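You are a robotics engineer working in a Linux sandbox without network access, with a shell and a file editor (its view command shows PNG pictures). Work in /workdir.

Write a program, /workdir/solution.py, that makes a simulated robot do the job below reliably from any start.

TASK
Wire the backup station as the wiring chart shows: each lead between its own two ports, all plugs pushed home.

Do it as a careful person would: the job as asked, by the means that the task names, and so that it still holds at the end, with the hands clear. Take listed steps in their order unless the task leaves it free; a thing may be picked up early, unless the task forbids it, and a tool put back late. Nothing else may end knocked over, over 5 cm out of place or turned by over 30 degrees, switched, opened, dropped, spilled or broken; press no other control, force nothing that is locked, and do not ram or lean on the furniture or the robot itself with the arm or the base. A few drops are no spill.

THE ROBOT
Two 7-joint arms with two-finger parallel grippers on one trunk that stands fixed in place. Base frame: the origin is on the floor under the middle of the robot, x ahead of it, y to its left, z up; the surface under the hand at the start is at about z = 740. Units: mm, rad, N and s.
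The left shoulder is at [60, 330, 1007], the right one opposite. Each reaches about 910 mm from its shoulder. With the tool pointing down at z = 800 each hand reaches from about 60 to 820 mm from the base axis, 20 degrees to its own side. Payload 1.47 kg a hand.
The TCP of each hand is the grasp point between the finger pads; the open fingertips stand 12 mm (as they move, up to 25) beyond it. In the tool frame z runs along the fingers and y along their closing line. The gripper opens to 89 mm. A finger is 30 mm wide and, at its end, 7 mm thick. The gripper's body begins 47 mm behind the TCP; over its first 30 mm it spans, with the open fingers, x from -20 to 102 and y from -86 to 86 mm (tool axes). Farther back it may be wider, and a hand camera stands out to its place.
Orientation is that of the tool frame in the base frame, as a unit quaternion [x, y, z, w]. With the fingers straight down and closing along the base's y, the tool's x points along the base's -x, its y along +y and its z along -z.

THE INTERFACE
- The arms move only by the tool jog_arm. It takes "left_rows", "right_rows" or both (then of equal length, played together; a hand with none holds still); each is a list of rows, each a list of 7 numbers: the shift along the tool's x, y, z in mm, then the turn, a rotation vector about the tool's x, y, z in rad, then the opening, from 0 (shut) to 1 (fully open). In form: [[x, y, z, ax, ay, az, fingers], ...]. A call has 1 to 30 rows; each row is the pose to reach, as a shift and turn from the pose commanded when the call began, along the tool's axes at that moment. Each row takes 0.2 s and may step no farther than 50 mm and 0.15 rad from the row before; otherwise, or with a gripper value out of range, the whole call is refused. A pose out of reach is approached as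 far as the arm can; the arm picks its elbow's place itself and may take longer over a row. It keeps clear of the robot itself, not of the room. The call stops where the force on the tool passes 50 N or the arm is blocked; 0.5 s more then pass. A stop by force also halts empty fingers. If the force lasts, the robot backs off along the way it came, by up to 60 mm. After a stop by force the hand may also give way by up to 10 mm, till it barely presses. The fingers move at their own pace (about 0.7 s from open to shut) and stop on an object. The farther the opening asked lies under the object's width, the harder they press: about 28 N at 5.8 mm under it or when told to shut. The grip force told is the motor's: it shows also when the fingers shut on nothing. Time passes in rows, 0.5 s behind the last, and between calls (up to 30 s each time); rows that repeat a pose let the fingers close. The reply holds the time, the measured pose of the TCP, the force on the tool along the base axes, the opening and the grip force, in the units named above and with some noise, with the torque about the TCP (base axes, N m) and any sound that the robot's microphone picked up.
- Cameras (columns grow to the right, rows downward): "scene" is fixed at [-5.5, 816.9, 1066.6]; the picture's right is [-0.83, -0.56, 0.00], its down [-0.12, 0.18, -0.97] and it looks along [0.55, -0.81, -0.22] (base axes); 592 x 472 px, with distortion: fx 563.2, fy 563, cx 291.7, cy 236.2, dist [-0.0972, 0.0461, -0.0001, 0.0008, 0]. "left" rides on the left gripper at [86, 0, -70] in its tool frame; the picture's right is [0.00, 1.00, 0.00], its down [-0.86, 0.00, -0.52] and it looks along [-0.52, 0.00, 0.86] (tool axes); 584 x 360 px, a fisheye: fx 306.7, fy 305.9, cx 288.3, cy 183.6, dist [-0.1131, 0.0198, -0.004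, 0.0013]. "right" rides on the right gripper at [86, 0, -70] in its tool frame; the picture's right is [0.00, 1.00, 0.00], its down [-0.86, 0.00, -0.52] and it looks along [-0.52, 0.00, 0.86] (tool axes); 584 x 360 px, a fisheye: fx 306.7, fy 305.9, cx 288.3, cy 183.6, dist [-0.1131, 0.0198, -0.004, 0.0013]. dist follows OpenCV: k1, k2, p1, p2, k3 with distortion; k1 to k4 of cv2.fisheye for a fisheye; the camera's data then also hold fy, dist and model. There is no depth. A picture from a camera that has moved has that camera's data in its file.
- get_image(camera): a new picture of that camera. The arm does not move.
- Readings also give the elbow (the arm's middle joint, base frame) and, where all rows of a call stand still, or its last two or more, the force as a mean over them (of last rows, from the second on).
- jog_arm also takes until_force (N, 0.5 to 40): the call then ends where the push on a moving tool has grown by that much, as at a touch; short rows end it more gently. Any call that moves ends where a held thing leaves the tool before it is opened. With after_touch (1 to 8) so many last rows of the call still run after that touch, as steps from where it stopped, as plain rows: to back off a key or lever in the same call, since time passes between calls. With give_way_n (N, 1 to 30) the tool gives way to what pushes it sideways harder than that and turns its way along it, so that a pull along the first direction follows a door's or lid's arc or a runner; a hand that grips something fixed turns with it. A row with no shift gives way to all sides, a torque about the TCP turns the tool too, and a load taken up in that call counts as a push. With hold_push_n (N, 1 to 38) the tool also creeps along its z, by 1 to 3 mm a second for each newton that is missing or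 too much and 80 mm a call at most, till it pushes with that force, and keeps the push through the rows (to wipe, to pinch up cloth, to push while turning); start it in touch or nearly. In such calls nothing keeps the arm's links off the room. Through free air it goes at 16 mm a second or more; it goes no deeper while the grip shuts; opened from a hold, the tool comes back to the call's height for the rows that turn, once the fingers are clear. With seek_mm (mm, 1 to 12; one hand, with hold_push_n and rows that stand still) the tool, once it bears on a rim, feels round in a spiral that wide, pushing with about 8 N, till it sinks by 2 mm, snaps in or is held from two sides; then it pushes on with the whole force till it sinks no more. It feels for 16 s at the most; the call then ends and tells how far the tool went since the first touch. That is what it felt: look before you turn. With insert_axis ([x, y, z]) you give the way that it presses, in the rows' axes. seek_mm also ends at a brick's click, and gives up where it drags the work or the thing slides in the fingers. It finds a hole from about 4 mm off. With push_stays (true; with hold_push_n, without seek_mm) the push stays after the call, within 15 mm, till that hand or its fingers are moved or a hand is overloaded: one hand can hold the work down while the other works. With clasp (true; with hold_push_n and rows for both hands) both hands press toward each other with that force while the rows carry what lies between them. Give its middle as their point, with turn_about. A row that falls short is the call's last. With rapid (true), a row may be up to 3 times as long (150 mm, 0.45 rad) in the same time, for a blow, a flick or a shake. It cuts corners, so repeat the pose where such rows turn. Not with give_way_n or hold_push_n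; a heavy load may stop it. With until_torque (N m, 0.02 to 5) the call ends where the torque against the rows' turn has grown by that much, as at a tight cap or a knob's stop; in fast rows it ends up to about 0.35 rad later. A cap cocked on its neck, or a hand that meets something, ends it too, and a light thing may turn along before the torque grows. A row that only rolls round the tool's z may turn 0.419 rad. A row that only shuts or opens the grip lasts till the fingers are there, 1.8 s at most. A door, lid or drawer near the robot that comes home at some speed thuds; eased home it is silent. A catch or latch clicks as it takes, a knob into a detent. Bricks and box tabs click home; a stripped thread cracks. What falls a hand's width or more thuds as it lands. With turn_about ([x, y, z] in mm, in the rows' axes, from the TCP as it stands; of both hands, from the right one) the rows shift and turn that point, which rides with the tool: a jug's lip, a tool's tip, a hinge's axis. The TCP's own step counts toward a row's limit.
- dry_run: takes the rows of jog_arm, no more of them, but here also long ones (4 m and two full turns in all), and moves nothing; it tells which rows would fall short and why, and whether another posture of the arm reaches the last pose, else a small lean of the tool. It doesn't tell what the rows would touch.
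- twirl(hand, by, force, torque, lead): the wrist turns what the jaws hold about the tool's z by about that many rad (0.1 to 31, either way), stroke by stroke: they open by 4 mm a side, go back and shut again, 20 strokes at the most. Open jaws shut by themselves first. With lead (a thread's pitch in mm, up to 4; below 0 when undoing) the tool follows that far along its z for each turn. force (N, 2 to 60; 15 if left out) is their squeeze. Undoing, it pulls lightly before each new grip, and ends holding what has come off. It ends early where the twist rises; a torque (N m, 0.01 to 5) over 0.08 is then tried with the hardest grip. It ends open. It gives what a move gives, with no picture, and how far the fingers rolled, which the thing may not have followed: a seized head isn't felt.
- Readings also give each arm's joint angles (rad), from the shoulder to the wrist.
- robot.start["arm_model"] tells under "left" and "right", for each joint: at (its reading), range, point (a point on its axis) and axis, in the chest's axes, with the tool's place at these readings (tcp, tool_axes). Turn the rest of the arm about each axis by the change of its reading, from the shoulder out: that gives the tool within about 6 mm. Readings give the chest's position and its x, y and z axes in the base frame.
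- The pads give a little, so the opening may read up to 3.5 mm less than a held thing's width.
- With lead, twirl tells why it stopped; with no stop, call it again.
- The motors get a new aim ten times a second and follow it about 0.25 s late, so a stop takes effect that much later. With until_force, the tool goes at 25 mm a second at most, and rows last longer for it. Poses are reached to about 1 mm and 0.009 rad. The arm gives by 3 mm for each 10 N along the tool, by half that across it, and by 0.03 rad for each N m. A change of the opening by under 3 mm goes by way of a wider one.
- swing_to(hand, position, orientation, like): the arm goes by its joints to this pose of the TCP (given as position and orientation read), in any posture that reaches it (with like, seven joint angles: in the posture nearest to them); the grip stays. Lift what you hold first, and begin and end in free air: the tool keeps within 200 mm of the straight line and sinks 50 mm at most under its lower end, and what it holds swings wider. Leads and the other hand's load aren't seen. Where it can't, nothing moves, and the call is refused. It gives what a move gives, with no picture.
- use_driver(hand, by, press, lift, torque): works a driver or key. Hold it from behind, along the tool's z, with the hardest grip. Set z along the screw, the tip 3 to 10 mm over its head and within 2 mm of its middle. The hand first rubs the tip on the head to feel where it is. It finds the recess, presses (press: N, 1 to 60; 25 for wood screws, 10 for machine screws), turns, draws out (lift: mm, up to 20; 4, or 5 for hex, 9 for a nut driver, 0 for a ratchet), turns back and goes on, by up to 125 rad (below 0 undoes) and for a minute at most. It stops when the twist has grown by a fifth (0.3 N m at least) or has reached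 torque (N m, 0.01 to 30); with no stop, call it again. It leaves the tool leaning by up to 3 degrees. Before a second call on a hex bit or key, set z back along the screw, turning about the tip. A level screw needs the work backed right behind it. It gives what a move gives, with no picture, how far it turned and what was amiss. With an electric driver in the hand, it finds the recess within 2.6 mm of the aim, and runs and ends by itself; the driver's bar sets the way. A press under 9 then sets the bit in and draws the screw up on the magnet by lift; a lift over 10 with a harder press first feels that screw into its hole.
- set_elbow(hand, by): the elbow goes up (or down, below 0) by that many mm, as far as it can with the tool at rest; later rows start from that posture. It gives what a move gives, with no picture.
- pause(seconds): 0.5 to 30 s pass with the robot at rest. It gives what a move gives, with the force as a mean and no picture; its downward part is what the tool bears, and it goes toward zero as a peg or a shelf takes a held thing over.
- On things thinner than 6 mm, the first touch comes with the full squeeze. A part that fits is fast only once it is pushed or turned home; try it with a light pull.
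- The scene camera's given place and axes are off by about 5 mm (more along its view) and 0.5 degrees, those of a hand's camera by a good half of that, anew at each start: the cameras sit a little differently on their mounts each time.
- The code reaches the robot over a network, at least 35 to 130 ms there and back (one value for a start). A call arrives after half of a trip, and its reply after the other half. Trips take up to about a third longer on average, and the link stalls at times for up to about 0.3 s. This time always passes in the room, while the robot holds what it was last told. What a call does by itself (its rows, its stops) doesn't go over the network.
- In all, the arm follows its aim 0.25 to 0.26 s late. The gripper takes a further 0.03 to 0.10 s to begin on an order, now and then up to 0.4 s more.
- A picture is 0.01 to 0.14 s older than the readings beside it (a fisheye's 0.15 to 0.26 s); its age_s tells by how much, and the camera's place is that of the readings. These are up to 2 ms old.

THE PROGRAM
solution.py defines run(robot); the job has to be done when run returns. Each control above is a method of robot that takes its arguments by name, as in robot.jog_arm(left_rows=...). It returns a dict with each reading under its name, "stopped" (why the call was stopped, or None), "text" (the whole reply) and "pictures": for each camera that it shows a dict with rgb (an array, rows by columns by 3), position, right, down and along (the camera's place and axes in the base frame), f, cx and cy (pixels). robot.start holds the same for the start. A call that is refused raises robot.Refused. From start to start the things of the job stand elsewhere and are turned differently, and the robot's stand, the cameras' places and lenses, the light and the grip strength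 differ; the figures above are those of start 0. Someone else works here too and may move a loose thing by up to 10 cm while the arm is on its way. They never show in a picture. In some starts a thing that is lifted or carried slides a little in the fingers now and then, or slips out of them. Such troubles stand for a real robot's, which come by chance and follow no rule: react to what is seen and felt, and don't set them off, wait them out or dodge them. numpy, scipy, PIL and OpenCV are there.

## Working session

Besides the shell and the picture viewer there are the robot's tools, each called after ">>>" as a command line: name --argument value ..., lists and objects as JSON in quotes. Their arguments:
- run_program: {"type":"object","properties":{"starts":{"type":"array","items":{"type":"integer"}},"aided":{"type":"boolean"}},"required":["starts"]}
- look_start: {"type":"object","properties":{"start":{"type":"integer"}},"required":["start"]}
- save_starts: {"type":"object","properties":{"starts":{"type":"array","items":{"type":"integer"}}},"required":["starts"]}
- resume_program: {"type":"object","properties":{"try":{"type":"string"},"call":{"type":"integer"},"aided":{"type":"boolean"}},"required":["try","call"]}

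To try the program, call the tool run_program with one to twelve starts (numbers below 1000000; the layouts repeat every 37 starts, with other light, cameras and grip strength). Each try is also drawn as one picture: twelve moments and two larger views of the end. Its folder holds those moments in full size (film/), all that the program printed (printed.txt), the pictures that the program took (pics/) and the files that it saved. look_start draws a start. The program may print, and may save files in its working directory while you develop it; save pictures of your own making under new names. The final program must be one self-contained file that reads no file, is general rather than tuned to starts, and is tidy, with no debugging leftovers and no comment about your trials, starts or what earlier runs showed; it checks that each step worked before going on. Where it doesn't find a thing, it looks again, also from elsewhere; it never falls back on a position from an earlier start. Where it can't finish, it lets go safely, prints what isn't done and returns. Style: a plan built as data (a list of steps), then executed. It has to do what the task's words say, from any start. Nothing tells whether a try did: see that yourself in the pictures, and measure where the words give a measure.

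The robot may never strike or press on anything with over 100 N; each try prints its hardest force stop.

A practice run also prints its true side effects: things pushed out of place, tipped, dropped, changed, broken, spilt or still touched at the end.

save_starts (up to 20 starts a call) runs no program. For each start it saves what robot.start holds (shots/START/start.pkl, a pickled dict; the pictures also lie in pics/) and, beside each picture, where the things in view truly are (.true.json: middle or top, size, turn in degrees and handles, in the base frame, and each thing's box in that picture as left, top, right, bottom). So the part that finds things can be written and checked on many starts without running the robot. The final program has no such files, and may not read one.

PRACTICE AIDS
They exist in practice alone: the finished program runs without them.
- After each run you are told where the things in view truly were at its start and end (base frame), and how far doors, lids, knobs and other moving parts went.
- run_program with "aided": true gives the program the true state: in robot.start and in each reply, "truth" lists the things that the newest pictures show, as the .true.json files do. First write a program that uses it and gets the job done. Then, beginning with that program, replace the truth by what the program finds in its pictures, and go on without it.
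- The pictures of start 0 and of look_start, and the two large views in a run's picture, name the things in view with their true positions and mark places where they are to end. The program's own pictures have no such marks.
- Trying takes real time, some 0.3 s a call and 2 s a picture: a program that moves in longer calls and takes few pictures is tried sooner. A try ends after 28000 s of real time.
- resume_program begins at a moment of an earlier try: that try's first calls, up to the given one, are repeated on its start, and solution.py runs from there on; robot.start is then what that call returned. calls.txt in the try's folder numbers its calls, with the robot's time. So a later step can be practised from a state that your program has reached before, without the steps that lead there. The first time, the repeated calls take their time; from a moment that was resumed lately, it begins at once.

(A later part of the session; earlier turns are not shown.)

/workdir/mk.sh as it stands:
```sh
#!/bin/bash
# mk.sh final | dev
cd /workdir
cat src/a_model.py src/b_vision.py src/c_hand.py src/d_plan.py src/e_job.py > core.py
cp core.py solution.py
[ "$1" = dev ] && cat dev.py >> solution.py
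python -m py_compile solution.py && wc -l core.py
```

```bash
cd /workdir; cat src/b_vision.py; cat lg.py; ./mk.sh dev
```

```text
# ---------------------------------------------------------------- pictures

class Frame:
    """The station's frame as it stands in the robot's base frame."""

    def __init__(self, origin=(0, 0, TABLE_Z), yaw=0.):
        self.origin, self.yaw = np.array(origin, float), yaw
        self.axes = Rotation.from_euler('z', yaw, degrees=True).as_matrix()

    def point(self, base_point):
        return (np.asarray(base_point, float) - self.origin) @ self.axes

    def to_base(self, point):
        return self.origin + self.axes @ point


class Picture:
    """A camera's picture with its lens and place in a frame."""

    def __init__(self, data, frame, mount_shift=(0, 0, 0), opening=FULL_OPENING):
        self.rgb, self.opening = data['rgb'], opening
        left, _, right = np.linalg.svd([data['right'], data['down'], data['along']])
        self.axes = left @ right @ frame.axes
        self.tool_axes = self.axes.T @ EYE_AXES
        self.tcp = frame.point(data['position']) - self.tool_axes @ EYE
        self.eye = frame.point(data['position']) + np.asarray(mount_shift) @ self.axes
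        self.focus = np.array([data['f'], data.get('fy', data['f'])])
        self.centre = np.array([data['cx'], data['cy']])
        self.dist = np.array(data['dist'], float)
        self.fisheye = data['model'] == 'fisheye'

    def _bend(self, angle):
        return np.polyval([*self.dist[3::-1], 1], angle * angle)

    def pixels(self, points):
        """Where points appear in a hand camera's picture."""
        seen = (points - self.eye) @ self.axes.T
        off_axis = np.hypot(seen[..., 0], seen[..., 1]) + 1e-9
        angle = np.arctan2(off_axis, seen[..., 2])
        return self.centre + self.focus * seen[..., :2] * (angle * self._bend(angle) / off_axis)[..., None]

    def ray(self, pixel):
        flat = (np.asarray(pixel, float) - self.centre) / self.focus
        if not self.fisheye:
            flat = cv2.undistortPoints(flat.reshape(1, 1, 2), np.eye(3), self.dist).ravel()
            return np.append(flat, 1) @ self.axes
        angle = radius = np.linalg.norm(flat) + 1e-9
        for _ in range(15):
            angle = radius / self._bend(angle)
        return np.append(flat * np.sin(angle) / radius, np.cos(angle)) @ self.axes

    def onto_plane(self, points, z):
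        """Where points appear to lie on a level plane, as seen from the camera."""
        sight = points - self.eye
        return self.eye[:2] + sight[:, :2] * ((z - self.eye[2]) / np.minimum(sight[:, 2], -5))[:, None]

    def sample(self, points):
        """The colours at a grid of points, and which of the points the picture covers."""
        at = self.pixels(points).astype(np.float32)
        rows, columns = self.rgb.shape[:2]
        covered = ((at > 1) & (at < [columns - 2, rows - 2])).all(-1)
        covered &= np.linalg.norm((at - self.centre) / self.focus, axis=-1) < 0.92
        return cv2.remap(self.rgb.astype(np.float32), at[..., 0], at[..., 1], cv2.INTER_LINEAR), covered


def find_mount_shift(picture):
    """How far a hand camera sits off its nominal place, from the outline of the open fingers."""
    half = picture.opening / 2 + 0.5
    outline = [((15, half + 2.5, 11.4), (15, half + 6, 11.4), (0, 0, 1), 6),
               ((11, half, 12.1), (-12, half, 12.1), (0, -1, 0), 12),
               ((-15, half, 7), (-15, half, -24), (0, -1, 0), 14),
               ((15, half + 7.2, 10), (15, half + 7.2, -3), (0, 1, 0), 10)]
    points, normals = [], []
    for side, (first, last, outward, count) in itertools.product((-1, 1), outline):
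        to_frame = picture.tool_axes * [1, side, 1]
        edge = picture.tcp + np.linspace(first, last, count) @ to_frame.T
        at = picture.pixels(edge)
        normal = (at[-1] - at[0])[::-1] * [1, -1] / np.linalg.norm(at[-1] - at[0])
        normal *= np.sign(normal @ (picture.pixels(edge[0] + to_frame @ outward) - at[0]))
        points.append(edge)
        normals += [normal] * count
    points, normals = np.vstack(points), np.array(normals)
    bright = cv2.GaussianBlur(picture.rgb.max(2).astype(np.float32), (0, 0), 0.8)
    best = np.zeros(3)
    for step, reach, gap in ((1, 11, 2), (0.4, 4, 1.2), (0.15, 4, 1)):
        shifts = best + corners(*[np.arange(-reach, reach + 1) * step] * 3)
        at = picture.pixels(points - (shifts @ picture.axes)[:, None])
        outer, inner = (map_coordinates(bright, (at + s * normals).T[::-1], order=1, mode='nearest')
                        for s in (gap, -gap))
        best = shifts[(np.sign(outer - inner) * np.sqrt(abs(outer - inner))).mean(0).argmax()]
    return best


def find_bezels(picture):
    """The light plates with a dark hole in their middle, taken to be at the ports' height: x, y and a weight."""
    grey = cv2.resize(picture.rgb.min(2), None, fx=2, fy=2, interpolation=cv2.INTER_CUBIC)
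    found = []
    for level in (30, 40, 52, 65, 80, 100, 120, 145, 170):
        outlines, tree = cv2.findContours((grey > level).astype(np.uint8), cv2.RETR_CCOMP, cv2.CHAIN_APPROX_NONE)
        for index, outline in enumerate(outlines):
            parent = tree[0][index][3]
            if parent < 0 or len(outline) < 8:
                continue
            hole, plate = cv2.moments(outline), cv2.moments(outlines[parent])
            if hole['m00'] < 5 or not 0.03 < hole['m00'] / plate['m00'] < 0.35:
                continue
            hole_at, plate_at = (np.array([m['m10'], m['m01']]) / m['m00'] for m in (hole, plate))
            if (np.linalg.norm(hole_at - plate_at) > 0.15 * np.sqrt(plate['m00'])
                    or plate['m00'] < 0.85 * cv2.contourArea(cv2.convexHull(outlines[parent]))):
                continue
            ray = picture.ray(plate_at / 2 - 0.25)
            if ray[2] > -0.1:
                continue
            sight = ray * (PORT_HEIGHT - picture.eye[2]) / ray[2]
            place = (picture.eye + sight)[:2]
            area = plate['m00'] / 4 * (sight @ sight) / picture.focus.prod()
            if 100 < area < 700 and all(np.linalg.norm(place - other[:2]) > 8 for other in found):
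                found.append(np.append(place, (100 * ray[2] / np.linalg.norm(sight)) ** 4))
    return found


def open_ports(picture):
    """The ports whose hole shows in a picture, each with how far to the left of its expected place."""
    return {port: y - port.y for x, y, _ in find_bezels(picture) for port in PORTS if np.hypot(x, y - port.y) < 9}


def fit_row(bezels):
    """Fits the row of ports to bezels: its middle, its yaw, and how many of the ports were seen."""
    places, weights = np.reshape(bezels, (-1, 3))[:, :2], np.reshape(bezels, (-1, 3))[:, 2]
    offsets = np.array([port.y for port in PORTS])
    spans = offsets[:, None] - offsets
    best_score, best_gaps = 0, None
    for first, second in itertools.permutations(places, 2):
        span = np.linalg.norm(first - second)
        if span < 90 or first[1] < second[1]:
            continue
        for index in np.nonzero(abs(spans - span) < 8)[0]:
            row = first + (offsets - offsets[index])[:, None] * (first - second) / span
            gaps = np.linalg.norm(row[:, None] - places, axis=2)
            score = np.maximum(0, 1 - (gaps.min(1) / 12) ** 2).sum()
            if score > best_score:
                best_score, best_gaps = score, gaps
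    if best_gaps is None:
        return None, None, 0
    ports, seen = np.nonzero(best_gaps < 12)
    along = np.polyfit(offsets[ports], places[seen], 1, w=np.sqrt(weights[seen]))[0]
    along /= np.linalg.norm(along)
    middle = np.average(places[seen] - offsets[ports, None] * along, axis=0, weights=weights[seen])
    return middle, np.degrees(np.arctan2(-along[0], along[1])), len(set(ports))


def ramp(value, low, high):
    return np.clip((value - low) / (high - low), 0, 1)


def colour_maps(relative):
    """How much each pixel looks like each lead, from its colour relative to a neutral background."""
    red, green, blue = np.moveaxis(relative, -1, 0)
    most, least = relative.max(-1), relative.min(-1)
    scale = np.maximum(most, 0.45)
    neutral = 1 - ramp((most - least) / scale, 0.25, 0.45)
    return {
        'blue': ramp((blue - red) / scale, 0.2, 0.55),
        'yellow': ramp((np.minimum(red, green) - blue) / scale, 0.17, 0.5),
        'red': ramp((red - np.maximum(green, blue)) / scale, 0.25, 0.6),
        'white': ramp(least, 1.08, 1.32) * neutral,
        'black': (1 - ramp(most, 0.45, 0.75)) * neutral,
    }


def read_chart(picture):
    """The colour of the lead that the chart draws at each port, or None if it can't be made out."""
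    z, y = np.mgrid[195:265, -170:255]
    rgb, _ = picture.sample(np.dstack([np.full_like(y, WALL[0][0]), y, z]))
    maps = colour_maps(rgb / np.maximum(np.median(rgb[:30], axis=(0, 1)), 8))
    maps['white'] = 1 - np.max([value for colour, value in maps.items() if colour != 'white'], axis=0)
    maps = {colour: cv2.blur(value, (5, 7)) for colour, value in maps.items()}
    readings = []
    for mark_z, shift in itertools.product(range(229, 258, 2), range(-20, 21)):
        cells = [(mark_z - z[0, 0], int(0.458 * port.y + 42.5 + shift - y[0, 0])) for port in PORTS]
        readings.append([max((maps[colour][cell], colour) for colour, kind in LEADS.items() if kind == port.kind)
                         for port, cell in zip(PORTS, cells)])
    clearness, colours = zip(*max(readings, key=lambda marks: sum(value for value, _ in marks)))
    if min(clearness) > 0.5 and all(colours.count(colour) == 2 for colour in LEADS):
        return dict(zip(PORTS, colours))
    return None


@functools.lru_cache
def plug_parts(kind):
    """Corner points of a plug's body, sleeve, first bit of cable and tip; x runs to its tip from the body's middle."""
    turn = np.radians(np.arange(22.5, 360, 45))
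    ring = np.c_[np.cos(turn), np.sin(turn)]
    outline = ring * 0.52 if kind.round else corners((-0.5, 0.5), (-0.5, 0.5))
    end = kind.length / 2
    sections = [[(x, outline * (kind.width, kind.height)) for x in (-end, end)],
                [(-end, ring * 3.6), (-end - SLEEVE, ring * 2.8)],
                [(x, ring * 2.2) for x in (-end - SLEEVE, -end - SLEEVE - 12)],
                [(x, outline * (kind.tip_width, kind.tip_height)) for x in (end, end + kind.tip)]]
    return [np.array([(x, *point) for x, section in part for point in section]) for part in sections]


class Plug(namedtuple('Plug', 'colour at yaw score on_edge', defaults=(0, 0, False))):
    """A plug: the middle of its body, and the way its tip points."""

    @property
    def kind(self):
        return LEADS[self.colour]

    @property
    def parts(self):
        aside = heading(self.yaw + 90)
        axes = np.array([heading(self.yaw), UP, aside] if self.on_edge else [heading(self.yaw), aside, UP])
        lift = UP * self.on_edge * (self.kind.width - self.kind.height) / 2
        return [self.at + lift + points @ axes for points in plug_parts(self.kind)]

    def distance(self, other):
        return np.linalg.norm((self.at - other.at)[:2])


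def disc(radius):
    return cv2.getStructuringElement(cv2.MORPH_ELLIPSE, (2 * radius + 1,) * 2)


def slopes(image, blur):
    """An image's gradient, as two channels."""
    smooth = cv2.GaussianBlur(image.astype(np.float32), (0, 0), blur)
    return np.dstack([cv2.Sobel(smooth, cv2.CV_32F, dx, 1 - dx) / 8 for dx in (0, 1)])


class TopView:
    """The table as seen from above in 1 mm cells, made from one hand picture; rows run along x, columns along y."""

    PLANE = 6
    REACH = 44  # half the size of a plug's template

    def __init__(self, picture, fixed_boxes):
        self.picture = picture
        reach = 1.4 * picture.eye[2]
        self.corner, far = (np.clip(picture.eye[:2] + way * reach, *TABLE.T).astype(int) for way in (-1, 1))
        x, y = np.mgrid[self.corner[0]:far[0], self.corner[1]:far[1]]
        self.rgb, covered = picture.sample(np.dstack([x, y, np.full_like(x, self.PLANE)]))
        hidden = np.zeros(x.shape, np.uint8)
        for box in fixed_boxes:
            self.draw(hidden, corners(*box))
        for box in finger_boxes(picture.opening):
            self.draw(hidden, picture.tcp + corners(*box) @ picture.tool_axes.T)
        near = np.hypot(x - picture.eye[0], y - picture.eye[1]) < reach
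        self.valid = covered & near & (cv2.dilate(hidden, disc(3)) == 0)
        maps = colour_maps(self.rgb / self._table_colour())
        self.maps = {colour: (value * self.valid).astype(np.float32) for colour, value in maps.items()}
        self.clutter = ramp(np.max(list(self.maps.values()), axis=0), 0.3, 0.9)

    def draw(self, image, points, corner=None, scale=1):
        """Fills the outline that a convex solid has in this view."""
        cells = self.picture.onto_plane(points, self.PLANE) - (self.corner if corner is None else corner)
        cells = (cells[:, ::-1] + 0.5) * scale - 0.5
        cv2.fillConvexPoly(image, cv2.convexHull(np.round(cells * 8).astype(np.int32)), 1, shift=3)

    def _table_colour(self):
        """The colour of the bare table at each place, with its light and shade."""
        small, valid = self.rgb[::4, ::4], self.valid[::4, ::4]
        if not valid.any():
            return np.ones(3)
        usual = np.maximum(np.median(small[valid], axis=0), 8)
        relative = small / usual
        bare = (valid & (relative.min(-1) > 0.75 * relative.max(-1))).astype(np.float32)[..., None]
        filler = (cv2.GaussianBlur(small * bare, (0, 0), 4) + 1e-3 * usual) / (
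            cv2.GaussianBlur(bare, (0, 0), 4)[..., None] + 1e-3)
        smooth = cv2.medianBlur(np.where(bare > 0, small, filler).astype(np.uint8), 13)
        smooth = cv2.GaussianBlur(smooth.astype(np.float32), (0, 0), 0.7)
        rows, columns = np.indices(self.valid.shape, np.float32) / 4
        return np.maximum(cv2.remap(smooth, columns, rows, cv2.INTER_LINEAR, borderMode=cv2.BORDER_REPLICATE), 8)

    def patch(self, image, at, reach):
        """A square cut-out round a place, zero beyond the view, and the place of its first cell."""
        first = np.round(at[:2] - self.corner) - reach
        cut = cv2.warpAffine(image, np.array([[1, 0, -first[1]], [0, 1, -first[0]]]), (2 * reach + 1,) * 2)
        return cut, self.corner + first

    def shows(self, at):
        return self.patch(self.valid.astype(np.float32), at, 20)[0].mean() > 0.7

    def evidence(self, colour):
        """Four channels: whether a cell has the colour, the way an edge there leads into it, and that edge's force."""
        own = self.maps[colour]
        others = np.max([value for name, value in self.maps.items() if name != colour], axis=0)
        area = own - (1 - own) * (1 - 0.8 * others) * self.valid
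        if colour == 'white':
            edges = slopes(np.log(self.rgb.min(-1) + 8), 0.8) * (1 - cv2.dilate(others, disc(2)))[..., None]
        else:
            edges = 0.3 * slopes(own, 0.8)
        edges *= (self.valid / (np.linalg.norm(edges, axis=-1) + 0.02))[..., None]
        return np.dstack([area, edges, (edges ** 2).sum(-1)]).astype(np.float32)

    def _template(self, plug):
        """What a plug makes of the evidence, weighted so that a perfect match scores about 1."""
        size = 2 * self.REACH + 1
        corner = np.round(plug.at[:2]) - self.REACH
        body, sleeve, cable, _ = plug.parts
        if plug.colour == 'white':  # its sides are no lighter than the table
            body = body[body[:, 2] > body[:, 2].mean()]
        fine = np.zeros((3 * size, 3 * size), np.uint8)
        for points in (body, sleeve, cable):
            self.draw(fine, points, corner, 3)
        inside = cv2.resize(fine.astype(np.float32), (size, size), interpolation=cv2.INTER_AREA)
        along = np.tensordot(heading(plug.yaw)[:2], np.indices((size, size)), 1)
        back, front = along[inside > 0.5].min(), along[inside > 0.5].max()
        weight = (along > back + 3) * (1 + 1.5 * ramp(along, front - 6, front - 2))
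        area = (inside - cv2.GaussianBlur(inside, (0, 0), 4)) * weight
        core = cv2.erode(inside, disc(4))
        edges = slopes(inside, 0.8) * weight[..., None]
        share = 0.25 if plug.colour == 'white' else 0.5
        return np.dstack([share * area / abs(area).sum(), (1 - share) * edges / np.linalg.norm(edges, axis=-1).sum(),
                          -0.45 * core / (core.sum() + 1)]).astype(np.float32)

    def _match(self, evidence, plug, turns, slack):
        """The best fit among some turns of a plug, each moved within some slack."""
        cut, _ = self.patch(evidence, plug.at, self.REACH + slack)
        scores = np.array([cv2.matchTemplate(cut, self._template(plug._replace(yaw=plug.yaw + turn)), cv2.TM_CCORR)
                           for turn in turns])
        turn, *cell = np.unravel_index(scores.argmax(), scores.shape)
        return plug._replace(at=plug.at + np.append(np.subtract(cell, slack), 0), yaw=wrap(plug.yaw + turns[turn]),
                             score=float(scores.max()) - 0.08 * plug.on_edge)

    def _seeds(self, evidence, colour):
        """Rough places of plugs, from one search of the whole view at half its size."""
        def halved(image):
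            return 2 * cv2.GaussianBlur(image, (0, 0), 1)[::2, ::2]

        below = Plug(colour, np.append(self.picture.eye[:2], LEADS[colour].height / 2))
        shapes = [below._replace(yaw=yaw, on_edge=on_edge)
                  for yaw in range(0, 360, 20) for on_edge in {False, not below.kind.round}]
        field = cv2.copyMakeBorder(halved(evidence), *[self.REACH // 2] * 4, cv2.BORDER_CONSTANT)
        scores = np.array([cv2.matchTemplate(field, halved(self._template(shape)), cv2.TM_CCORR) for shape in shapes])
        best = scores.max(0)
        return [Plug(colour, np.append(self.corner + (2 * row, 2 * column), below.at[2]),
                     shapes[scores[:, row, column].argmax()].yaw, best[row, column])
                for row, column in np.argwhere((best == cv2.dilate(best, disc(7))) & (best > 0.14))]

    def plugs(self, colour):
        """The loose plugs of one colour, the clearest first."""
        evidence = self.evidence(colour)
        found = []
        for seed in clearest(self._seeds(evidence, colour), 14)[:6]:
            turns = [half + turn for half in (0, 180) for turn in (-24, -12, 0, 12, 24)]
            fits = [self._match(evidence, seed._replace(on_edge=on_edge), turns, 16)
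                    for on_edge in {False, not seed.kind.round}]
            fits = [self._match(evidence, fit, range(-8, 9, 2), 3) for fit in fits if fit.score > 0.24]
            found += clearest(fits, np.inf)
        return [plug for plug in clearest(found, 14) if plug.score > 0.3]


def clearest(plugs, apart):
    """Plugs by falling score, without those that lie close to a clearer one."""
    kept = []
    for plug in sorted(plugs, key=lambda p: -p.score):
        if all(plug.distance(other) > apart for other in kept):
            kept.append(plug)
    return kept
import sys,re
# lg.py run pattern before after : compact log excerpts
L=[l.rstrip() for l in open(f'runs/{sys.argv[1]}/log.txt') if ' dry ' not in l]
def short(l):
    l=re.sub(r'stopped in row (\d+) \(\w+ hand\): ',r'STOP\1 ',l);l=re.sub(r'; the commanded.*','',l);l=l.replace('the force on the tool changed by as much as was asked','force').replace("{'until_force': 4}",'G').replace('it sank and bears again, or is held from two sides','sank').replace("'hold_push_n': 20, 'seek_mm': ",'seek')
    l=re.sub(r'the \w+ tool went since the first touch','went',l);l=re.sub(r' +',' ',l);l=re.sub(r' ez\d+ q7 \S+','',l) if len(sys.argv)<6 else l
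    return l[:230]
b,a=int(sys.argv[3]),int(sys.argv[4]);last=-1
for i,l in enumerate(L):
    if re.search(sys.argv[2],l):
        if max(i-b,last+1)>last+1 and (a or b): print('...')
        for j in range(max(i-b,last+1),min(len(L),i+a+1)): print(short(L[j]));last=j
1167 core.py
```

>>> run_program --starts '[0,4,13,16]' --aided true

```text
start 0: the program ran to its end; ended at 516 s after 255 calls; force stops 0; side effects: none; picture: runs/009_start0/film.png
truly, at the start (base frame, mm): blue lead middle [454.0, 259.0, 742.0]; blue plug middle [409.0, 393.0, 745.0], turned 8.0 degrees; blue plug middle [462.0, 400.0, 745.0], turned 8.0 degrees; yellow lead middle [383.0, 116.0, 743.0]; yellow plug middle [393.0, 239.0, 745.0], turned 8.0 degrees; yellow plug middle [446.0, 247.0, 745.0], turned 8.0 degrees; white lead middle [473.0, -30.0, 742.0]; white plug middle [412.0, 98.0, 745.0], turned 15.0 degrees; white plug middle [465.0, 112.0, 745.0], turned 15.0 degrees; red lead middle [425.0, -289.0, 742.0]; red plug middle [419.0, -147.0, 746.0], turned -9.0 degrees; red plug middle [473.0, -155.0, 746.0], turned -9.0 degrees; black lead middle [312.0, -223.0, 742.0]; black plug middle [324.0, -81.0, 746.0], turned -16.0 degrees; black plug middle [376.0, -96.0, 746.0], turned -16.0 degrees
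truly, at the end (base frame, mm): blue lead middle [450.0, 233.0, 765.0]; blue plug middle [532.0, 375.0, 777.0], turned -90.0 degrees; blue plug middle [532.0, 91.0, 776.0], turned -90.0 degrees; yellow lead middle [405.0, 213.0, 758.0]; yellow plug middle [532.0, 254.0, 776.0], turned -87.0 degrees; yellow plug middle [532.0, 153.0, 776.0], turned -90.0 degrees; white lead middle [474.0, -75.0, 756.0]; white plug middle [532.0, 30.0, 777.0], turned -91.0 degrees; white plug middle [532.0, -140.0, 777.0], turned -90.0 degrees; red lead middle [418.0, -178.0, 756.0]; red plug middle [533.0, -33.0, 777.0], turned -89.0 degrees; red plug middle [533.0, -314.0, 777.0], turned -90.0 degrees; black lead middle [400.0, -297.0, 755.0]; black plug middle [533.0, -210.0, 776.0], turned -90.0 degrees; black plug middle [533.0, -376.0, 776.0], turned -90.0 degrees
10 of 10 plugs are home.

start 4: the program crashed; ended at 240 s after 112 calls; force stops 0; side effects: red lead a is still touched; picture: runs/009_start4/film.png
truly, at the start (base frame, mm): blue lead middle [480.0, 288.0, 742.0]; blue plug middle [397.0, 402.0, 745.0], turned 1.0 degrees; blue plug middle [451.0, 403.0, 745.0], turned 1.0 degrees; yellow lead middle [436.0, 178.0, 742.0]; yellow plug middle [391.0, 312.0, 745.0], turned 8.0 degrees; yellow plug middle [444.0, 319.0, 745.0], turned 8.0 degrees; white lead middle [537.0, -23.0, 742.0]; white plug middle [500.0, 110.0, 745.0], turned 12.0 degrees; white plug middle [553.0, 121.0, 745.0], turned 12.0 degrees; red lead middle [560.0, -310.0, 743.0]; red plug middle [503.0, -191.0, 746.0], turned 30.0 degrees; red plug middle [549.0, -164.0, 746.0], turned 30.0 degrees; black lead middle [484.0, -253.0, 742.0]; black plug middle [394.0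, -144.0, 746.0], turned 29.0 degrees; black plug middle [441.0, -118.0, 746.0], turned 29.0 degrees
truly, at the end (base frame, mm): blue lead middle [480.0, 288.0, 742.0]; blue plug middle [397.0, 402.0, 745.0], turned 1.0 degrees; blue plug middle [451.0, 403.0, 745.0], turned 1.0 degrees; yellow lead middle [436.0, 178.0, 742.0]; yellow plug middle [391.0, 312.0, 745.0], turned 8.0 degrees; yellow plug middle [444.0, 319.0, 745.0], turned 8.0 degrees; white lead middle [537.0, -23.0, 742.0]; white plug middle [500.0, 110.0, 745.0], turned 12.0 degrees; white plug middle [553.0, 121.0, 745.0], turned 12.0 degrees; red lead middle [534.0, -292.0, 754.0]; red plug middle [458.0, -163.0, 747.0], turned 44.0 degrees; red plug middle [583.0, -314.0, 777.0], turned -90.0 degrees; black lead middle [530.0, -339.0, 757.0]; black plug middle [583.0, -210.0, 777.0], turned -88.0 degrees; black plug middle [583.0, -376.0, 776.0], turned -90.0 degrees
Traceback (most recent call last):
  File "solution.py", line 1162, in run
    execute(job, step)
    ~~~~~~~^^^^^^^^^^^
  File "solution.py", line 1141, in execute
    getattr(job, action)(*ports)
    ~~~~~~~~~~~~~~~~~~~~^^^^^^^^
  File "solution.py", line 1218, in wrapped
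    try: r = f(self, *a, **k)
             ~^^^^^^^^^^^^^^^
  File "solution.py", line 1090, in connect
    grip = self.take(self.search(colour), port)
  File "solution.py", line 989, in take
    self.grasp(plug, grip, shift)
    ~~~~~~~~~~^^^^^^^^^^^^^^^^^^^
  File "solution.py", line 1218, in wrapped
    try: r = f(self, *a, **k)
             ~^^^^^^^^^^^^^^^
  File "solution.py", line 974, in grasp
    self.duds += [plug] * (excess < 0)
                 ~~~~~~~^~~~~~~~~~~~~~
TypeError: can't multiply sequence by non-int of type 'numpy.bool'

start 13: the program crashed; ended at 1056 s after 526 calls; force stops 0; side effects: black lead a is still touched; black lead b is still touched; picture: runs/009_start13/film.png
truly, at the start (base frame, mm): blue lead middle [595.0, 187.0, 743.0]; blue plug middle [520.0, 304.0, 745.0], turned 28.0 degrees; blue plug middle [568.0, 329.0, 745.0], turned 28.0 degrees; yellow lead middle [575.0, 32.0, 742.0]; yellow plug middle [550.0, 172.0, 745.0], turned -1.0 degrees; yellow plug middle [604.0, 171.0, 745.0], turned -1.0 degrees; white lead middle [596.0, -190.0, 742.0]; white plug middle [619.0, -67.0, 745.0], turned -8.0 degrees; white plug middle [673.0, -74.0, 745.0], turned -8.0 degrees; red lead middle [645.0, -425.0, 742.0]; red plug middle [602.0, -294.0, 746.0], turned 15.0 degrees; red plug middle [655.0, -280.0, 746.0], turned 15.0 degrees; black lead middle [508.0, -267.0, 742.0]; black plug middle [490.0, -126.0, 746.0], turned -4.0 degrees; black plug middle [544.0, -129.0, 746.0], turned -4.0 degrees
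truly, at the end (base frame, mm): blue lead middle [595.0, 187.0, 743.0]; blue plug middle [520.0, 304.0, 745.0], turned 28.0 degrees; blue plug middle [568.0, 329.0, 745.0], turned 28.0 degrees; yellow lead middle [559.0, 34.0, 742.0]; yellow plug middle [550.0, 172.0, 745.0], turned -2.0 degrees; yellow plug middle [604.0, 171.0, 745.0], turned -1.0 degrees; white lead middle [541.0, -211.0, 742.0]; white plug middle [555.0, -85.0, 746.0], turned -9.0 degrees; white plug middle [604.0, -90.0, 745.0], turned -12.0 degrees; red lead middle [592.0, -445.0, 743.0]; red plug middle [556.0, -318.0, 746.0], turned -13.0 degrees; red plug middle [496.0, -487.0, 746.0], turned 41.0 degrees; black lead middle [370.0, -222.0, 699.0]; black plug middle [477.0, -178.0, 747.0], turned -58.0 degrees; black plug middle [492.0, -184.0, 747.0], turned -65.0 degrees
connect: the red plug did not go into power station 19 V
connect: the red plug did not go into power station 19 V
connect: the red plug did not go into power station 19 V
connect: the red plug did not go into power station 19 V
connect: the red plug did not go into hub DC IN
connect: the red plug did not go into hub DC IN
connect: the red plug did not go into hub DC IN
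connect: the red plug did not go into hub DC IN
connect: the black plug did not go into power station 12 V
connect: the black plug did not go into power station 12 V
Traceback (most recent call last):
  File "solution.py", line 1162, in run
    execute(job, step)
    ~~~~~~~^^^^^^^^^^^
  File "solution.py", line 1141, in execute
    getattr(job, action)(*ports)
    ~~~~~~~~~~~~~~~~~~~~^^^^^^^^
  File "solution.py", line 1218, in wrapped
    try: r = f(self, *a, **k)
             ~^^^^^^^^^^^^^^^
  File "solution.py", line 1090, in connect
    grip = self.take(self.search(colour), port)
  File "solution.py", line 989, in take
    self.grasp(plug, grip, shift)
    ~~~~~~~~~~^^^^^^^^^^^^^^^^^^^
  File "solution.py", line 1218, in wrapped
    try: r = f(self, *a, **k)
             ~^^^^^^^^^^^^^^^
  File "solution.py", line 974, in grasp
    self.duds += [plug] * (excess < 0)
                 ~~~~~~~^~~~~~~~~~~~~~
TypeError: can't multiply sequence by non-int of type 'numpy.bool'

start 16: the program crashed; ended at 63 s after 25 calls; force stops 0; side effects: none; picture: runs/009_start16/film.png
truly, at the start (base frame, mm): blue lead middle [444.0, 281.0, 744.0]; blue plug middle [429.0, 420.0, 745.0], turned -1.0 degrees; blue plug middle [483.0, 418.0, 745.0], turned -5.0 degrees; yellow lead middle [442.0, 202.0, 742.0]; yellow plug middle [391.0, 335.0, 745.0], turned 9.0 degrees; yellow plug middle [445.0, 343.0, 745.0], turned 7.0 degrees; white lead middle [488.0, -41.0, 743.0]; white plug middle [475.0, 80.0, 745.0], turned -18.0 degrees; white plug middle [523.0, 70.0, 745.0], turned -13.0 degrees; red lead middle [550.0, -253.0, 742.0]; red plug middle [507.0, -118.0, 746.0], turned 7.0 degrees; red plug middle [561.0, -112.0, 746.0], turned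 7.0 degrees; black lead middle [443.0, -97.0, 744.0]; black plug middle [497.0, -27.0, 746.0], turned 9.0 degrees; black plug middle [550.0, -19.0, 746.0], turned 9.0 degrees
truly, at the end (base frame, mm): blue lead middle [444.0, 281.0, 744.0]; blue plug middle [429.0, 420.0, 745.0], turned -1.0 degrees; blue plug middle [483.0, 418.0, 745.0], turned -5.0 degrees; yellow lead middle [442.0, 202.0, 742.0]; yellow plug middle [391.0, 335.0, 745.0], turned 9.0 degrees; yellow plug middle [445.0, 343.0, 745.0], turned 7.0 degrees; white lead middle [489.0, -41.0, 743.0]; white plug middle [475.0, 80.0, 745.0], turned -18.0 degrees; white plug middle [523.0, 69.0, 745.0], turned -10.0 degrees; red lead middle [550.0, -253.0, 742.0]; red plug middle [507.0, -118.0, 746.0], turned 7.0 degrees; red plug middle [561.0, -112.0, 746.0], turned 7.0 degrees; black lead middle [444.0, -98.0, 744.0]; black plug middle [497.0, -27.0, 746.0], turned 9.0 degrees; black plug middle [561.0, -30.0, 746.0], turned 0.0 degrees
Traceback (most recent call last):
  File "solution.py", line 1162, in run
    execute(job, step)
    ~~~~~~~^^^^^^^^^^^
  File "solution.py", line 1141, in execute
    getattr(job, action)(*ports)
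    ~~~~~~~~~~~~~~~~~~~~^^^^^^^^
  File "solution.py", line 1218, in wrapped
    try: r = f(self, *a, **k)
             ~^^^^^^^^^^^^^^^
  File "solution.py", line 1090, in connect
    grip = self.take(self.search(colour), port)
  File "solution.py", line 989, in take
    self.grasp(plug, grip, shift)
    ~~~~~~~~~~^^^^^^^^^^^^^^^^^^^
  File "solution.py", line 1218, in wrapped
    try: r = f(self, *a, **k)
             ~^^^^^^^^^^^^^^^
  File "solution.py", line 974, in grasp
    self.duds += [plug] * (excess < 0)
                 ~~~~~~~^~~~~~~~~~~~~~
TypeError: can't multiply sequence by non-int of type 'numpy.bool'
```

```bash
cd /workdir; python lg.py 009_start13 'insert|!!' 0 0 | head -40; python lg.py 009_start13 '^connect power station 19' 0 60 | head -90
```

```text
insert power station 19 V Grip(right [ -91.7 -204.1 27.4]y-252p8r0 turn0 home=[ -22.5 -314. 57.4]y-360p8r0)
 #48 PIC 6 ['insert', 'connect']
 !! insert the red plug did not go into power station 19 V
 !! connect the red plug did not go into power station 19 V
insert power station 19 V Grip(right [-141.5 -303. 27.4]y-250p8r0 turn0 home=[ -22.5 -314. 57.4]y-360p8r0)
 #83 PIC 8 ['insert', 'connect']
 !! insert the red plug did not go into power station 19 V
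 !! connect the red plug did not go into power station 19 V
insert power station 19 V Grip(right [-181.9 -329.1 28.5]y-246p14r0 turn0 home=[ -25. -314. 58.5]y-360p14r0)
 #116 PIC 10 ['insert', 'connect']
 !! insert the red plug did not go into power station 19 V
 !! connect the red plug did not go into power station 19 V
insert power station 19 V Grip(right [-113.5 -367.2 29.2]y-244p20r0 turn0 home=[ -27.5 -314. 59.2]y-360p20r0)
 #149 PIC 12 ['insert', 'connect']
 !! insert the red plug did not go into power station 19 V
 !! connect the red plug did not go into power station 19 V
insert hub DC IN Grip(right [-134. -426.9 28.5]y-264p14r0 turn0 home=[-25. -44.2 55.5]y-360p14r30)
 #223 PIC 16 ['insert', 'connect']
 !! insert the red plug did not go into hub DC IN
 !! connect the red plug did not go into hub DC IN
insert hub DC IN Grip(right [-176.5 -449.3 28.5]y-212p14r0 turn0 home=[-25. -44.2 55.5]y-360p14r30)
 #292 PIC 19 ['insert', 'connect']
 !! insert the red plug did not go into hub DC IN
 !! connect the red plug did not go into hub DC IN
insert hub DC IN Grip(right [-164.5 -406.3 28.5]y-212p14r0 turn0 home=[-25. -44.2 55.5]y-360p14r30)
 #355 PIC 21 ['insert', 'connect']
 !! insert the red plug did not go into hub DC IN
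 !! connect the red plug did not go into hub DC IN
insert hub DC IN Grip(right [-208. -448.6 29.2]y-230p20r0 turn0 home=[-27.5 -44.6 56.1]y-360p20r30)
 #424 PIC 24 ['insert', 'connect']
 !! insert the red plug did not go into hub DC IN
 !! connect the red plug did not go into hub DC IN
insert power station 12 V Grip(right [-155.5 -48. 27.4]y-290p8r0 turn0 home=[ -22.5 -376. 57.4]y-360p8r0)
 #458 PIC 26 ['insert', 'connect']
 !! insert the black plug did not go into power station 12 V
 !! connect the black plug did not go into power station 12 V
insert power station 12 V Grip(right [-203. -37.5 27.4]y20p8r0 turn0 home=[ -22.5 -376. 57.4]y0p8r0)
 #497 PIC 29 ['insert', 'connect']
 !! insert the black plug did not go into power station 12 V
 !! connect the black plug did not go into power station 12 V
...
connect power station 19 V
search red
 -> search red@[ -32. -199.]/102/s0.62
choose_grip red@[ -32. -199.]/102/s0.62 power station 19 V
 -> choose_grip Grip(right [ -48.1 -202.4 29.2]y12p20r0 turn-90 home=None)
look_closely red@[ -32. -199.]/102/s0.62 Grip(right [ -48.1 -202.4 29.2]y12p20r0 turn-90 home=None)
 #22 t47.4 r [ -47.7 -202.4 123.4]y12p12r0 F[0. 0. 0.] w39.7
 #23 PIC 4 ['look', 'look_closely']
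 -> look_closely (view,red@[ -33. -195.]/104/s0.74)
choose_grip red@[ -33. -195.]/104/s0.74 power station 19 V
 -> choose_grip Grip(right [ -49. -199. 29.2]y14p20r0 turn-90 home=None)
grasp red@[ -33. -195.]/104/s0.74 Grip(right [ -49. -199. 29.2]y14p20r0 turn-90 home=None) 0
 #25 t56.6 r [ -47.6 -198.8 94.2]y14p20r0 F[-1. -0. -1.] w39.7
 #26 t57.8 r [ -48.5 -199.1 45. ]y14p20r0 F[-0. -0. 1.] w39.7
 #27 t60.2 r [ -48.3 -199.5 28.3]y14p20r0 F[0. 0. 1.] w39.7 G
 #28 t61.8 r [ -48.4 -199.3 29.3]y14p20r0 F[0. 0. 2.] w30.0
draw_out power station 19 V
 #29 t66.4 r [-128.4 -199.4 29.3]y14p20r0 F[0. 0. 1.] w30.0 {'until_force': 12}
 #30 t67.4 r [-112.3 -198.9 29.1]y14p20r0 F[-1. -0. -0.] w30.0
 #31 t68.6 r [-112. -199.4 29.1]y14p20r0 F[-0. -0. 0.] w40.6
 #32 t69.4 r [-124.5 -202.9 64.6]y14p20r-0 F[ 1. -0. 0.] w40.6
search red
 -> search red@[ -84. -208.]/102/s0.44
choose_grip red@[ -84. -208.]/102/s0.44 power station 19 V
 -> choose_grip Grip(right [ -82.5 -215.3 27.4]y-258p8r0 turn0 home=[ -22.5 -314. 57.4]y-360p8r0)
look_closely red@[ -84. -208.]/102/s0.44 Grip(right [ -82.5 -215.3 27.4]y-258p8r0 turn0 home=[ -22.5 -314. 57.4]y-360p8r0)
 #34 t71.6 r [-125.1 -202.2 133.5]y14p20r0 F[-1. -0. 1.] w21.9
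 #35 t76.3 r [-101.1 -209.6 133.8]y-133p9r-0 F[ 0. -1. 1.] w21.9
 #36 t80.3 r [ -81.9 -214.7 134.6]y-258p-0r-0 F[-1. -0. 0.] w21.9
 #37 t81.1 r [ -81.5 -215. 124.7]y-258p0r-0 F[ 1. -1. 0.] w21.9
 #38 PIC 5 ['look', 'look_closely']
 -> look_closely (view,red@[ -94. -197.]/108/s0.79)
choose_grip red@[ -94. -197.]/108/s0.79 power station 19 V
 -> choose_grip Grip(right [ -91.7 -204.1 27.4]y-252p8r0 turn0 home=[ -22.5 -314. 57.4]y-360p8r0)
grasp red@[ -94. -197.]/108/s0.79 Grip(right [ -91.7 -204.1 27.4]y-252p8r0 turn0 home=[ -22.5 -314. 57.4]y-360p8r0) 0
 #40 t92.9 r [ -90.6 -203.6 94.5]y-252p8r-0 F[ 0. -0. -1.] w21.9
 #41 t93.9 r [ -91. -204.2 44. ]y-252p8r0 F[0. 1. 0.] w21.9
 #42 t96.3 r [ -90.7 -204.5 26.5]y-252p8r0 F[ 0. 0. -0.] w21.9 G
 #43 t97.5 r [ -90.5 -204.5 26.5]y-252p8r-0 F[ 1. -0. 1.] w12.1
insert power station 19 V Grip(right [ -91.7 -204.1 27.4]y-252p8r0 turn0 home=[ -22.5 -314. 57.4]y-360p8r0)
 #44 t99.0 r [ -90.6 -203.6 79.3]y-252p8r-0 F[-1. -0. -1.] w12.1
 #45 t99.9 r [ -90.2 -203.9 94.1]y-252p8r-0 F[-0. 0. 0.] w12.1
 #46 t103.5 r [ -64.9 -314.2 93.8]y-360p8r0 F[-0. -0. -1.] w12.1
 #47 t104.6 r [ -64.5 -312.9 55.8]y-360p8r0 F[-0. 0. 1.] w12.1
 #48 PIC 6 ['insert', 'connect']
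 #49 t105.9 r [ -41.2 -313.3 55.2]y-360p8r0 F[ 1. -1. 1.] w12.1
 #50 t106.7 r [ -42.6 -314. 56.9]y-360p8r0 F[ 1. -0. -2.] w12.1
 #51 t124.9 r [ -23.2 -317.5 60.3]y-360p7r0 F[-9. 3. 0.] w12.1 {seek5} went: [0.2, -3.0, 5.2]
 #52 t126.3 r [ -34.6 -319.5 63.2]y-360p8r0 F[-0. -0. -0.] w12.1
 #53 t127.5 r [ -39.4 -316.5 60.5]y-360p7r-0 F[-0. -0. 0.] w12.1
 #54 t128.2 r [ -42.3 -313.4 56.8]y-360p8r-0 F[-0. 0. 0.] w12.1
 #55 t146.4 r [ -23.3 -315.3 61. ]y-360p7r0 F[-9. 4. -0.] w12.1 {seek9} went: [0.2, -1.4, 6.1]
 #56 t147.8 r [ -34.2 -316.6 64.5]y-360p8r-0 F[ 0. -0. -0.] w12.1
 #57 t148.8 r [ -39.7 -315.7 60.9]y-360p7r0 F[-1. -0. -0.] w12.1
 #58 t149.8 r [ -64.7 -315.2 60.8]y-360p7r0 F[-0. 0. -1.] w12.1
 !! insert the red plug did not go into power station 19 V
 !! connect the red plug did not go into power station 19 V
recover
 #59 t150.8 r [ -64.5 -315.2 60.6]y-360p7r0 F[ 0. -0. -1.] w12.1
put_down
 #61 t152.3 r [ -64.2 -315.4 79.6]y-360p7r0 F[ 0. 0. -0.] w12.1
...
connect power station 19 V
search red
 -> search red@[-141. -300.]/-252/s0.80
choose_grip red@[-141. -300.]/-252/s0.80 power station 19 V
 -> choose_grip Grip(right [-137.9 -309.5 28.5]y-252p14r0 turn0 home=[ -25. -314. 58.5]y-360p14r0)
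look_closely red@[-141. -300.]/-252/s0.80 Grip(right [-137.9 -309.5 28.5]y-252p14r0 turn0 home=[ -25. -314. 58.5]y-360p14r0)
 #71 t165.7 r [-137.7 -308.8 124.1]y-252p6r-0 F[-0. -1. 0.] w21.9
 #72 PIC 7 ['look', 'look_closely']
 -> look_closely (view,red@[-144. -296.]/110/s0.68)
choose_grip red@[-144. -296.]/110/s0.68 power station 19 V
 -> choose_grip Grip(right [-141.5 -303. 27.4]y-250p8r0 turn0 home=[ -22.5 -314. 57.4]y-360p8r0)
grasp red@[-144. -296.]/110/s0.68 Grip(right [-141.5 -303. 27.4]y-250p8r0 turn0 home=[ -22.5 -314. 57.4]y-360p8r0) 0
 #74 t176.5 r [-140.7 -302.1 94.4]y-250p8r0 F[-0. -0. -0.] w35.9
 #75 t177.5 r [-140.8 -302.4 42.9]y-250p8r0 F[-0. -0. 1.] w35.9
 #76 t178.2 r [-142.5 -302.3 45. ]y-250p8r-0 F[-1. 1. 0.] w35.9
 #77 t180.6 r [-142.6 -302.7 28.6]y-250p8r-0 F[-0. 0. -1.] w35.9 G
 #78 t182.0 r [-142.2 -302.7 29.1]y-250p8r-0 F[ 0. -1. 1.] w11.8
insert power station 19 V Grip(right [-141.5 -303. 27.4]y-250p8r0 turn0 home=[ -22.5 -314. 57.4]y-360p8r0)
 #79 t183.4 r [-142.5 -303.2 81.2]y-250p8r-0 F[-0. -0. -1.] w11.8
 #80 t184.3 r [-143. -303.7 96.3]y-250p8r-0 F[-0. -0. -0.] w11.8
 #81 t187.8 r [ -64.6 -314.1 96. ]y-360p8r0 F[-0. -0. 0.] w11.8
 #82 t188.8 r [ -64.5 -314.6 60. ]y-360p8r0 F[-1. -0. 1.] w11.8
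 #83 PIC 8 ['insert', 'connect']
 #84 t190.1 r [ -41.8 -314. 60.4]y-360p8r0 F[-1. -0. -0.] w11.8
 #85 t208.5 r [ -18.8 -317.5 65.2]y-360p7r0 F[-7. 3. 0.] w11.8 {seek5} went: [0.0, -2.9, 5.9]
 #86 t209.9 r [ -30.2 -319.3 67.9]y-360p8r0 F[-0. 0. -1.] w11.8
 #87 t210.9 r [ -34.7 -317.6 64.8]y-360p7r0 F[-0. 1. -0.] w11.8
```

```bash
cd /workdir; python lg.py 009_start16 'survey' 0 60 | tail -32;  python lg.py 009_start4 '.' 0 0 | tail -22; cat dat.py
```

```text
...
survey
 #6 t11.1 l [-183.8 331.1 225.2]y0p0r-0 F[ 0. -0. -1.] w88.8
 #7 PIC 1 ['look', 'look_over']
 #9 t25.1 l [-183. -90.4 224.5]y0p-0r0 F[ 0. 1. -0.] w88.8
 #10 PIC 2 ['look', 'look_over']
 frame [594.8 50.4 740. ] 0.07 {'red': ['red@[ -37. -164.]/94/s0.69', 'red@[ -91. -171.]/96/s0.68'], 'black': ['black@[-49. -70.]/98/s0.70', 'black@[-102. -78.]/98/s0.69', 'black@[-120. -147.]/-160/s0.49'], 'white': ['white@[-123.
feel_table
 #12 t38.5 l [-139.5 -96.7 97.1]y-0p-0r-0 F[ 0. -0. 0.] w88.8
 #13 t39.8 l [-139.6 -97.5 63.6]y-0p0r0 F[ 0. -0. 0.] w29.5
 #14 t41.5 l [-140.4 -98.5 33.4]y-0p0r0 F[0. 0. 0.] w29.5 G
 #15 t44.0 l [-141.3 -100.3 25.1]y-0p0r0 F[-1. 1. 0.] w29.5 G STOP9 force
 #16 t45.0 l [-140.7 -99.2 95.6]y-0p0r0 F[-1. -1. -1.] w29.5
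 frame [594.8 50.4 740.8] 0.07
connect power station 12 V
search black
 -> search black@[-49. -70.]/98/s0.70
choose_grip black@[-49. -70.]/98/s0.70 power station 12 V
 -> choose_grip Grip(left [-65.3 -72.3 29.2]y8p20r0 turn-90 home=None)
look_closely black@[-49. -70.]/98/s0.70 Grip(left [-65.3 -72.3 29.2]y8p20r0 turn-90 home=None)
 #18 t47.1 l [-64. -71.8 127.9]y8p12r-0 F[-0. -0. 1.] w39.7
 #19 PIC 3 ['look', 'look_closely']
 -> look_closely (view,black@[-48. -69.]/98/s0.69)
choose_grip black@[-48. -69.]/98/s0.69 power station 12 V
 -> choose_grip Grip(left [-64.3 -71.3 29.2]y8p20r0 turn-90 home=None)
grasp black@[-48. -69.]/98/s0.69 Grip(left [-64.3 -71.3 29.2]y8p20r0 turn-90 home=None) 0
 #21 t57.9 l [-63.1 -71.9 94.7]y8p20r0 F[ 0. -0. 1.] w45.8
 #22 t58.9 l [-65.3 -71.7 43.4]y8p20r0 F[ 1. 0. -1.] w45.8
 #23 t59.7 l [-63.6 -72.7 47. ]y8p20r-0 F[-0. 1. -0.] w45.8
 #24 t62.1 l [-63.2 -71.8 30.9]y8p20r-0 F[-1. -0. 0.] w45.8 G
 #25 t63.4 l [-63.7 -71.7 30. ]y8p20r-0 F[-0. -0. -1.] w0.0 STOP2 the held thing left the tool
search red
 #98 t206.1 r [ -22.6 -315.9 174.9]y-360p5r1 F[ 0. -0. -1.] w23.4
 #99 t207.8 r [-183.3 -202. 225.2]y-360p0r0 F[0. 1. 1.] w23.4
 #100 PIC 11 ['look', 'look_over']
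 -> search red@[-137. -165.]/134/s0.70
choose_grip red@[-137. -165.]/134/s0.70 hub DC IN
 #101 t217.3 r [-294.2 -502.1 259.4]y-360p0r0 F[ 0. 0. -0.] w23.4
 -> choose_grip Grip(left [-131.8 -170.4 27.4]y134p8r0 turn0 home=[-22.5 -33. 57.4]y0p8r0)
look_closely red@[-137. -165.]/134/s0.70 Grip(left [-131.8 -170.4 27.4]y134p8r0 turn0 home=[-22.5 -33. 57.4]y0p8r0)
 #103 t222.2 l [-127.2 -169.5 127.3]y134p-0r0 F[-0. 1. 0.] w21.5
 #104 t223.8 l [-132.9 -170.4 123.3]y134p-0r0 F[-0. -0. 0.] w21.5
 #105 PIC 12 ['look', 'look_closely']
 -> look_closely (view,red@[-136. -167.]/134/s0.78)
choose_grip red@[-136. -167.]/134/s0.78 hub DC IN
 -> choose_grip Grip(left [-130.8 -172.4 27.4]y134p8r0 turn0 home=[-22.5 -33. 57.4]y0p8r0)
grasp red@[-136. -167.]/134/s0.78 Grip(left [-130.8 -172.4 27.4]y134p8r0 turn0 home=[-22.5 -33. 57.4]y0p8r0) 0
 #107 t233.9 l [-132.2 -171.4 93.1]y134p8r-0 F[-0. 1. -0.] w21.5
 #108 t234.9 l [-133.6 -171.3 42.6]y134p8r-0 F[-0. 0. 0.] w21.5
 #109 t235.6 l [-131.6 -172.4 43.3]y134p8r-0 F[-0. 0. 0.] w21.5
 #110 t238.3 l [-130.2 -172.6 26.3]y134p8r-0 F[0. 1. 2.] w21.5 G STOP9 force
 #111 t239.1 l [-130.3 -172.6 26.3]y134p8r-0 F[1. 0. 1.] w21.5
 #112 t240.3 l [-130.3 -172.6 26.2]y134p8r-0 F[-1. -1. 1.] w13.0
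import core as C, numpy as np, pickle, glob, cv2, os, json
np.set_printoptions(precision=1,suppress=True,linewidth=170)
def load(run):
    """Pictures of a run with their meta data."""
    M=pickle.load(open(f'/workdir/runs/{run}/pics.pkl','rb'))
    files=[f for f in sorted(glob.glob(f'/workdir/runs/{run}/pics/*.png'),key=lambda f:int(os.path.basename(f).split('_')[0])) if '/000_' not in f]
    for k,(m,f) in enumerate(zip(M,files)): m['file']=f;m['k']=k;m['run']=run
    return M[:len(files)]
def pic(m):
    d=dict(m['data'],rgb=cv2.imread(m['file'])[:,:,::-1].copy())
    return C.Picture(d,C.Frame(*m['frame']),m['shift']+(np.array([0,-0.28,-1.23]) if m['run']<'009' else 0),m['opening'])
def boxes(m): return C.FIXTURES+[C.seated_box(p) for p in C.PORTS if p.name in m['filled']]
def truth(m):
    F=C.Frame(*m['frame'])
    return [(t['name'].split()[0],F.point(t['centre']),C.wrap(t['yaw']+90-F.yaw),t) for t in m['things'] if 'plug' in t['name']]
def sheet(ims,cols=3,name='v/a.png'):
    h=max(i.shape[0] for i in ims);w=max(i.shape[1] for i in ims)
    ims=[cv2.copyMakeBorder(np.ascontiguousarray(i),0,h-i.shape[0],0,w-i.shape[1],0) for i in ims]
    while len(ims)%cols: ims.append(ims[0]*0)
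    cv2.imwrite(name,np.vstack([np.hstack(ims[i:i+cols]) for i in range(0,len(ims),cols)]))
def label(im,t):
    im=np.ascontiguousarray(im);cv2.putText(im,t,(3,14),0,0.5,(0,255,255),1);return im
if __name__=='__main__':
    import sys
    ims=[]
    for a in sys.argv[1:]:
        run,ks=a.split(':');M=load(run)
        for k in ks.split(','): ims.append(label(cv2.imread(M[int(k)]['file']),f"{run[4:]} {k} {M[int(k)]['stack'][0]}"))
    sheet(ims)
```

```bash
cd /workdir; python dat.py 009_start13:6,8,16,26,29,5 009_start16:3 009_start4:12 009_start0:4; grep -n 'frame' runs/009_start13/log.txt | cut -c1-100; python lg.py 009_start13 '^find_station' 0 26
```

```text
2:  frame [684.1 -86.1 740. ] 0.44 
15:  frame [684.1 -86.1 740. ] 0.44 {'red': ['red@[ -84. -213.]/102/s0.62', 'red@[ -32. -199.]/102/s
22:  frame [684.1 -86.1 740.7] 0.44 
find_station
 frame [684.1 -86.1 740. ] 0.44
read_chart
 #1 t4.5 r [-388.7 -411. 260.4]y-35p-0r-0 F[ 0. -0. -0.] w88.7
 #3 t7.0 l [-140.9 44.1 290.8]y-0p58r-0 F[ 0. -1. -1.] w88.9
 #4 PIC 0 ['read_chart', 'execute']
 #6 t8.9 l [-260.7 45.2 290. ]y-0p40r0 F[ 1. 1. -0.] w88.9
 #7 PIC 1 ['read_chart', 'execute']
survey
 #9 t11.6 l [-183.6 330.7 224.1]y-0p-0r-0 F[0. 0. 0.] w88.9
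 #10 PIC 2 ['look', 'look_over']
 #11 t24.4 l [-379.1 588.9 260. ]y35p-0r0 F[-0. -0. 1.] w88.9
 #13 t27.1 r [-183.3 -90.8 224.9]y-0p-0r-0 F[ 0. -1. 0.] w88.7
 #14 PIC 3 ['look', 'look_over']
 frame [684.1 -86.1 740. ] 0.44 {'red': ['red@[ -84. -213.]/102/s0.62', 'red@[ -32. -199.]/102/s0.62'], 'black': ['black@[-141. -44.]/84/s0.75', 'black@[-194. -39.]/84/s0.74', 'black@[ 19. -70.]/-92/s0.32'], 'white': ['white@[-65.
feel_table
 #16 t38.0 r [-188.4 19.7 94.2]y0p-0r-0 F[-0. 0. -0.] w88.7
 #17 t39.2 r [-188.4 21.3 59.3]y0p0r0 F[-1. -0. 0.] w29.5
 #18 t41.0 r [-188.1 21.7 32.7]y0p0r0 F[0. 0. 1.] w29.5 G
 #19 t43.7 r [-188. 21.7 25. ]y0p0r-0 F[1. 1. 1.] w29.5 G STOP10 force
 #20 t44.8 r [-189. 21.5 95.3]y0p0r0 F[-0. -0. 0.] w29.5
 frame [684.1 -86.1 740.7] 0.44
connect power station 19 V
search red
 -> search red@[ -32. -199.]/102/s0.62
choose_grip red@[ -32. -199.]/102/s0.62 power station 19 V
 -> choose_grip Grip(right [ -48.1 -202.4 29.2]y12p20r0 turn-90 home=None)
```

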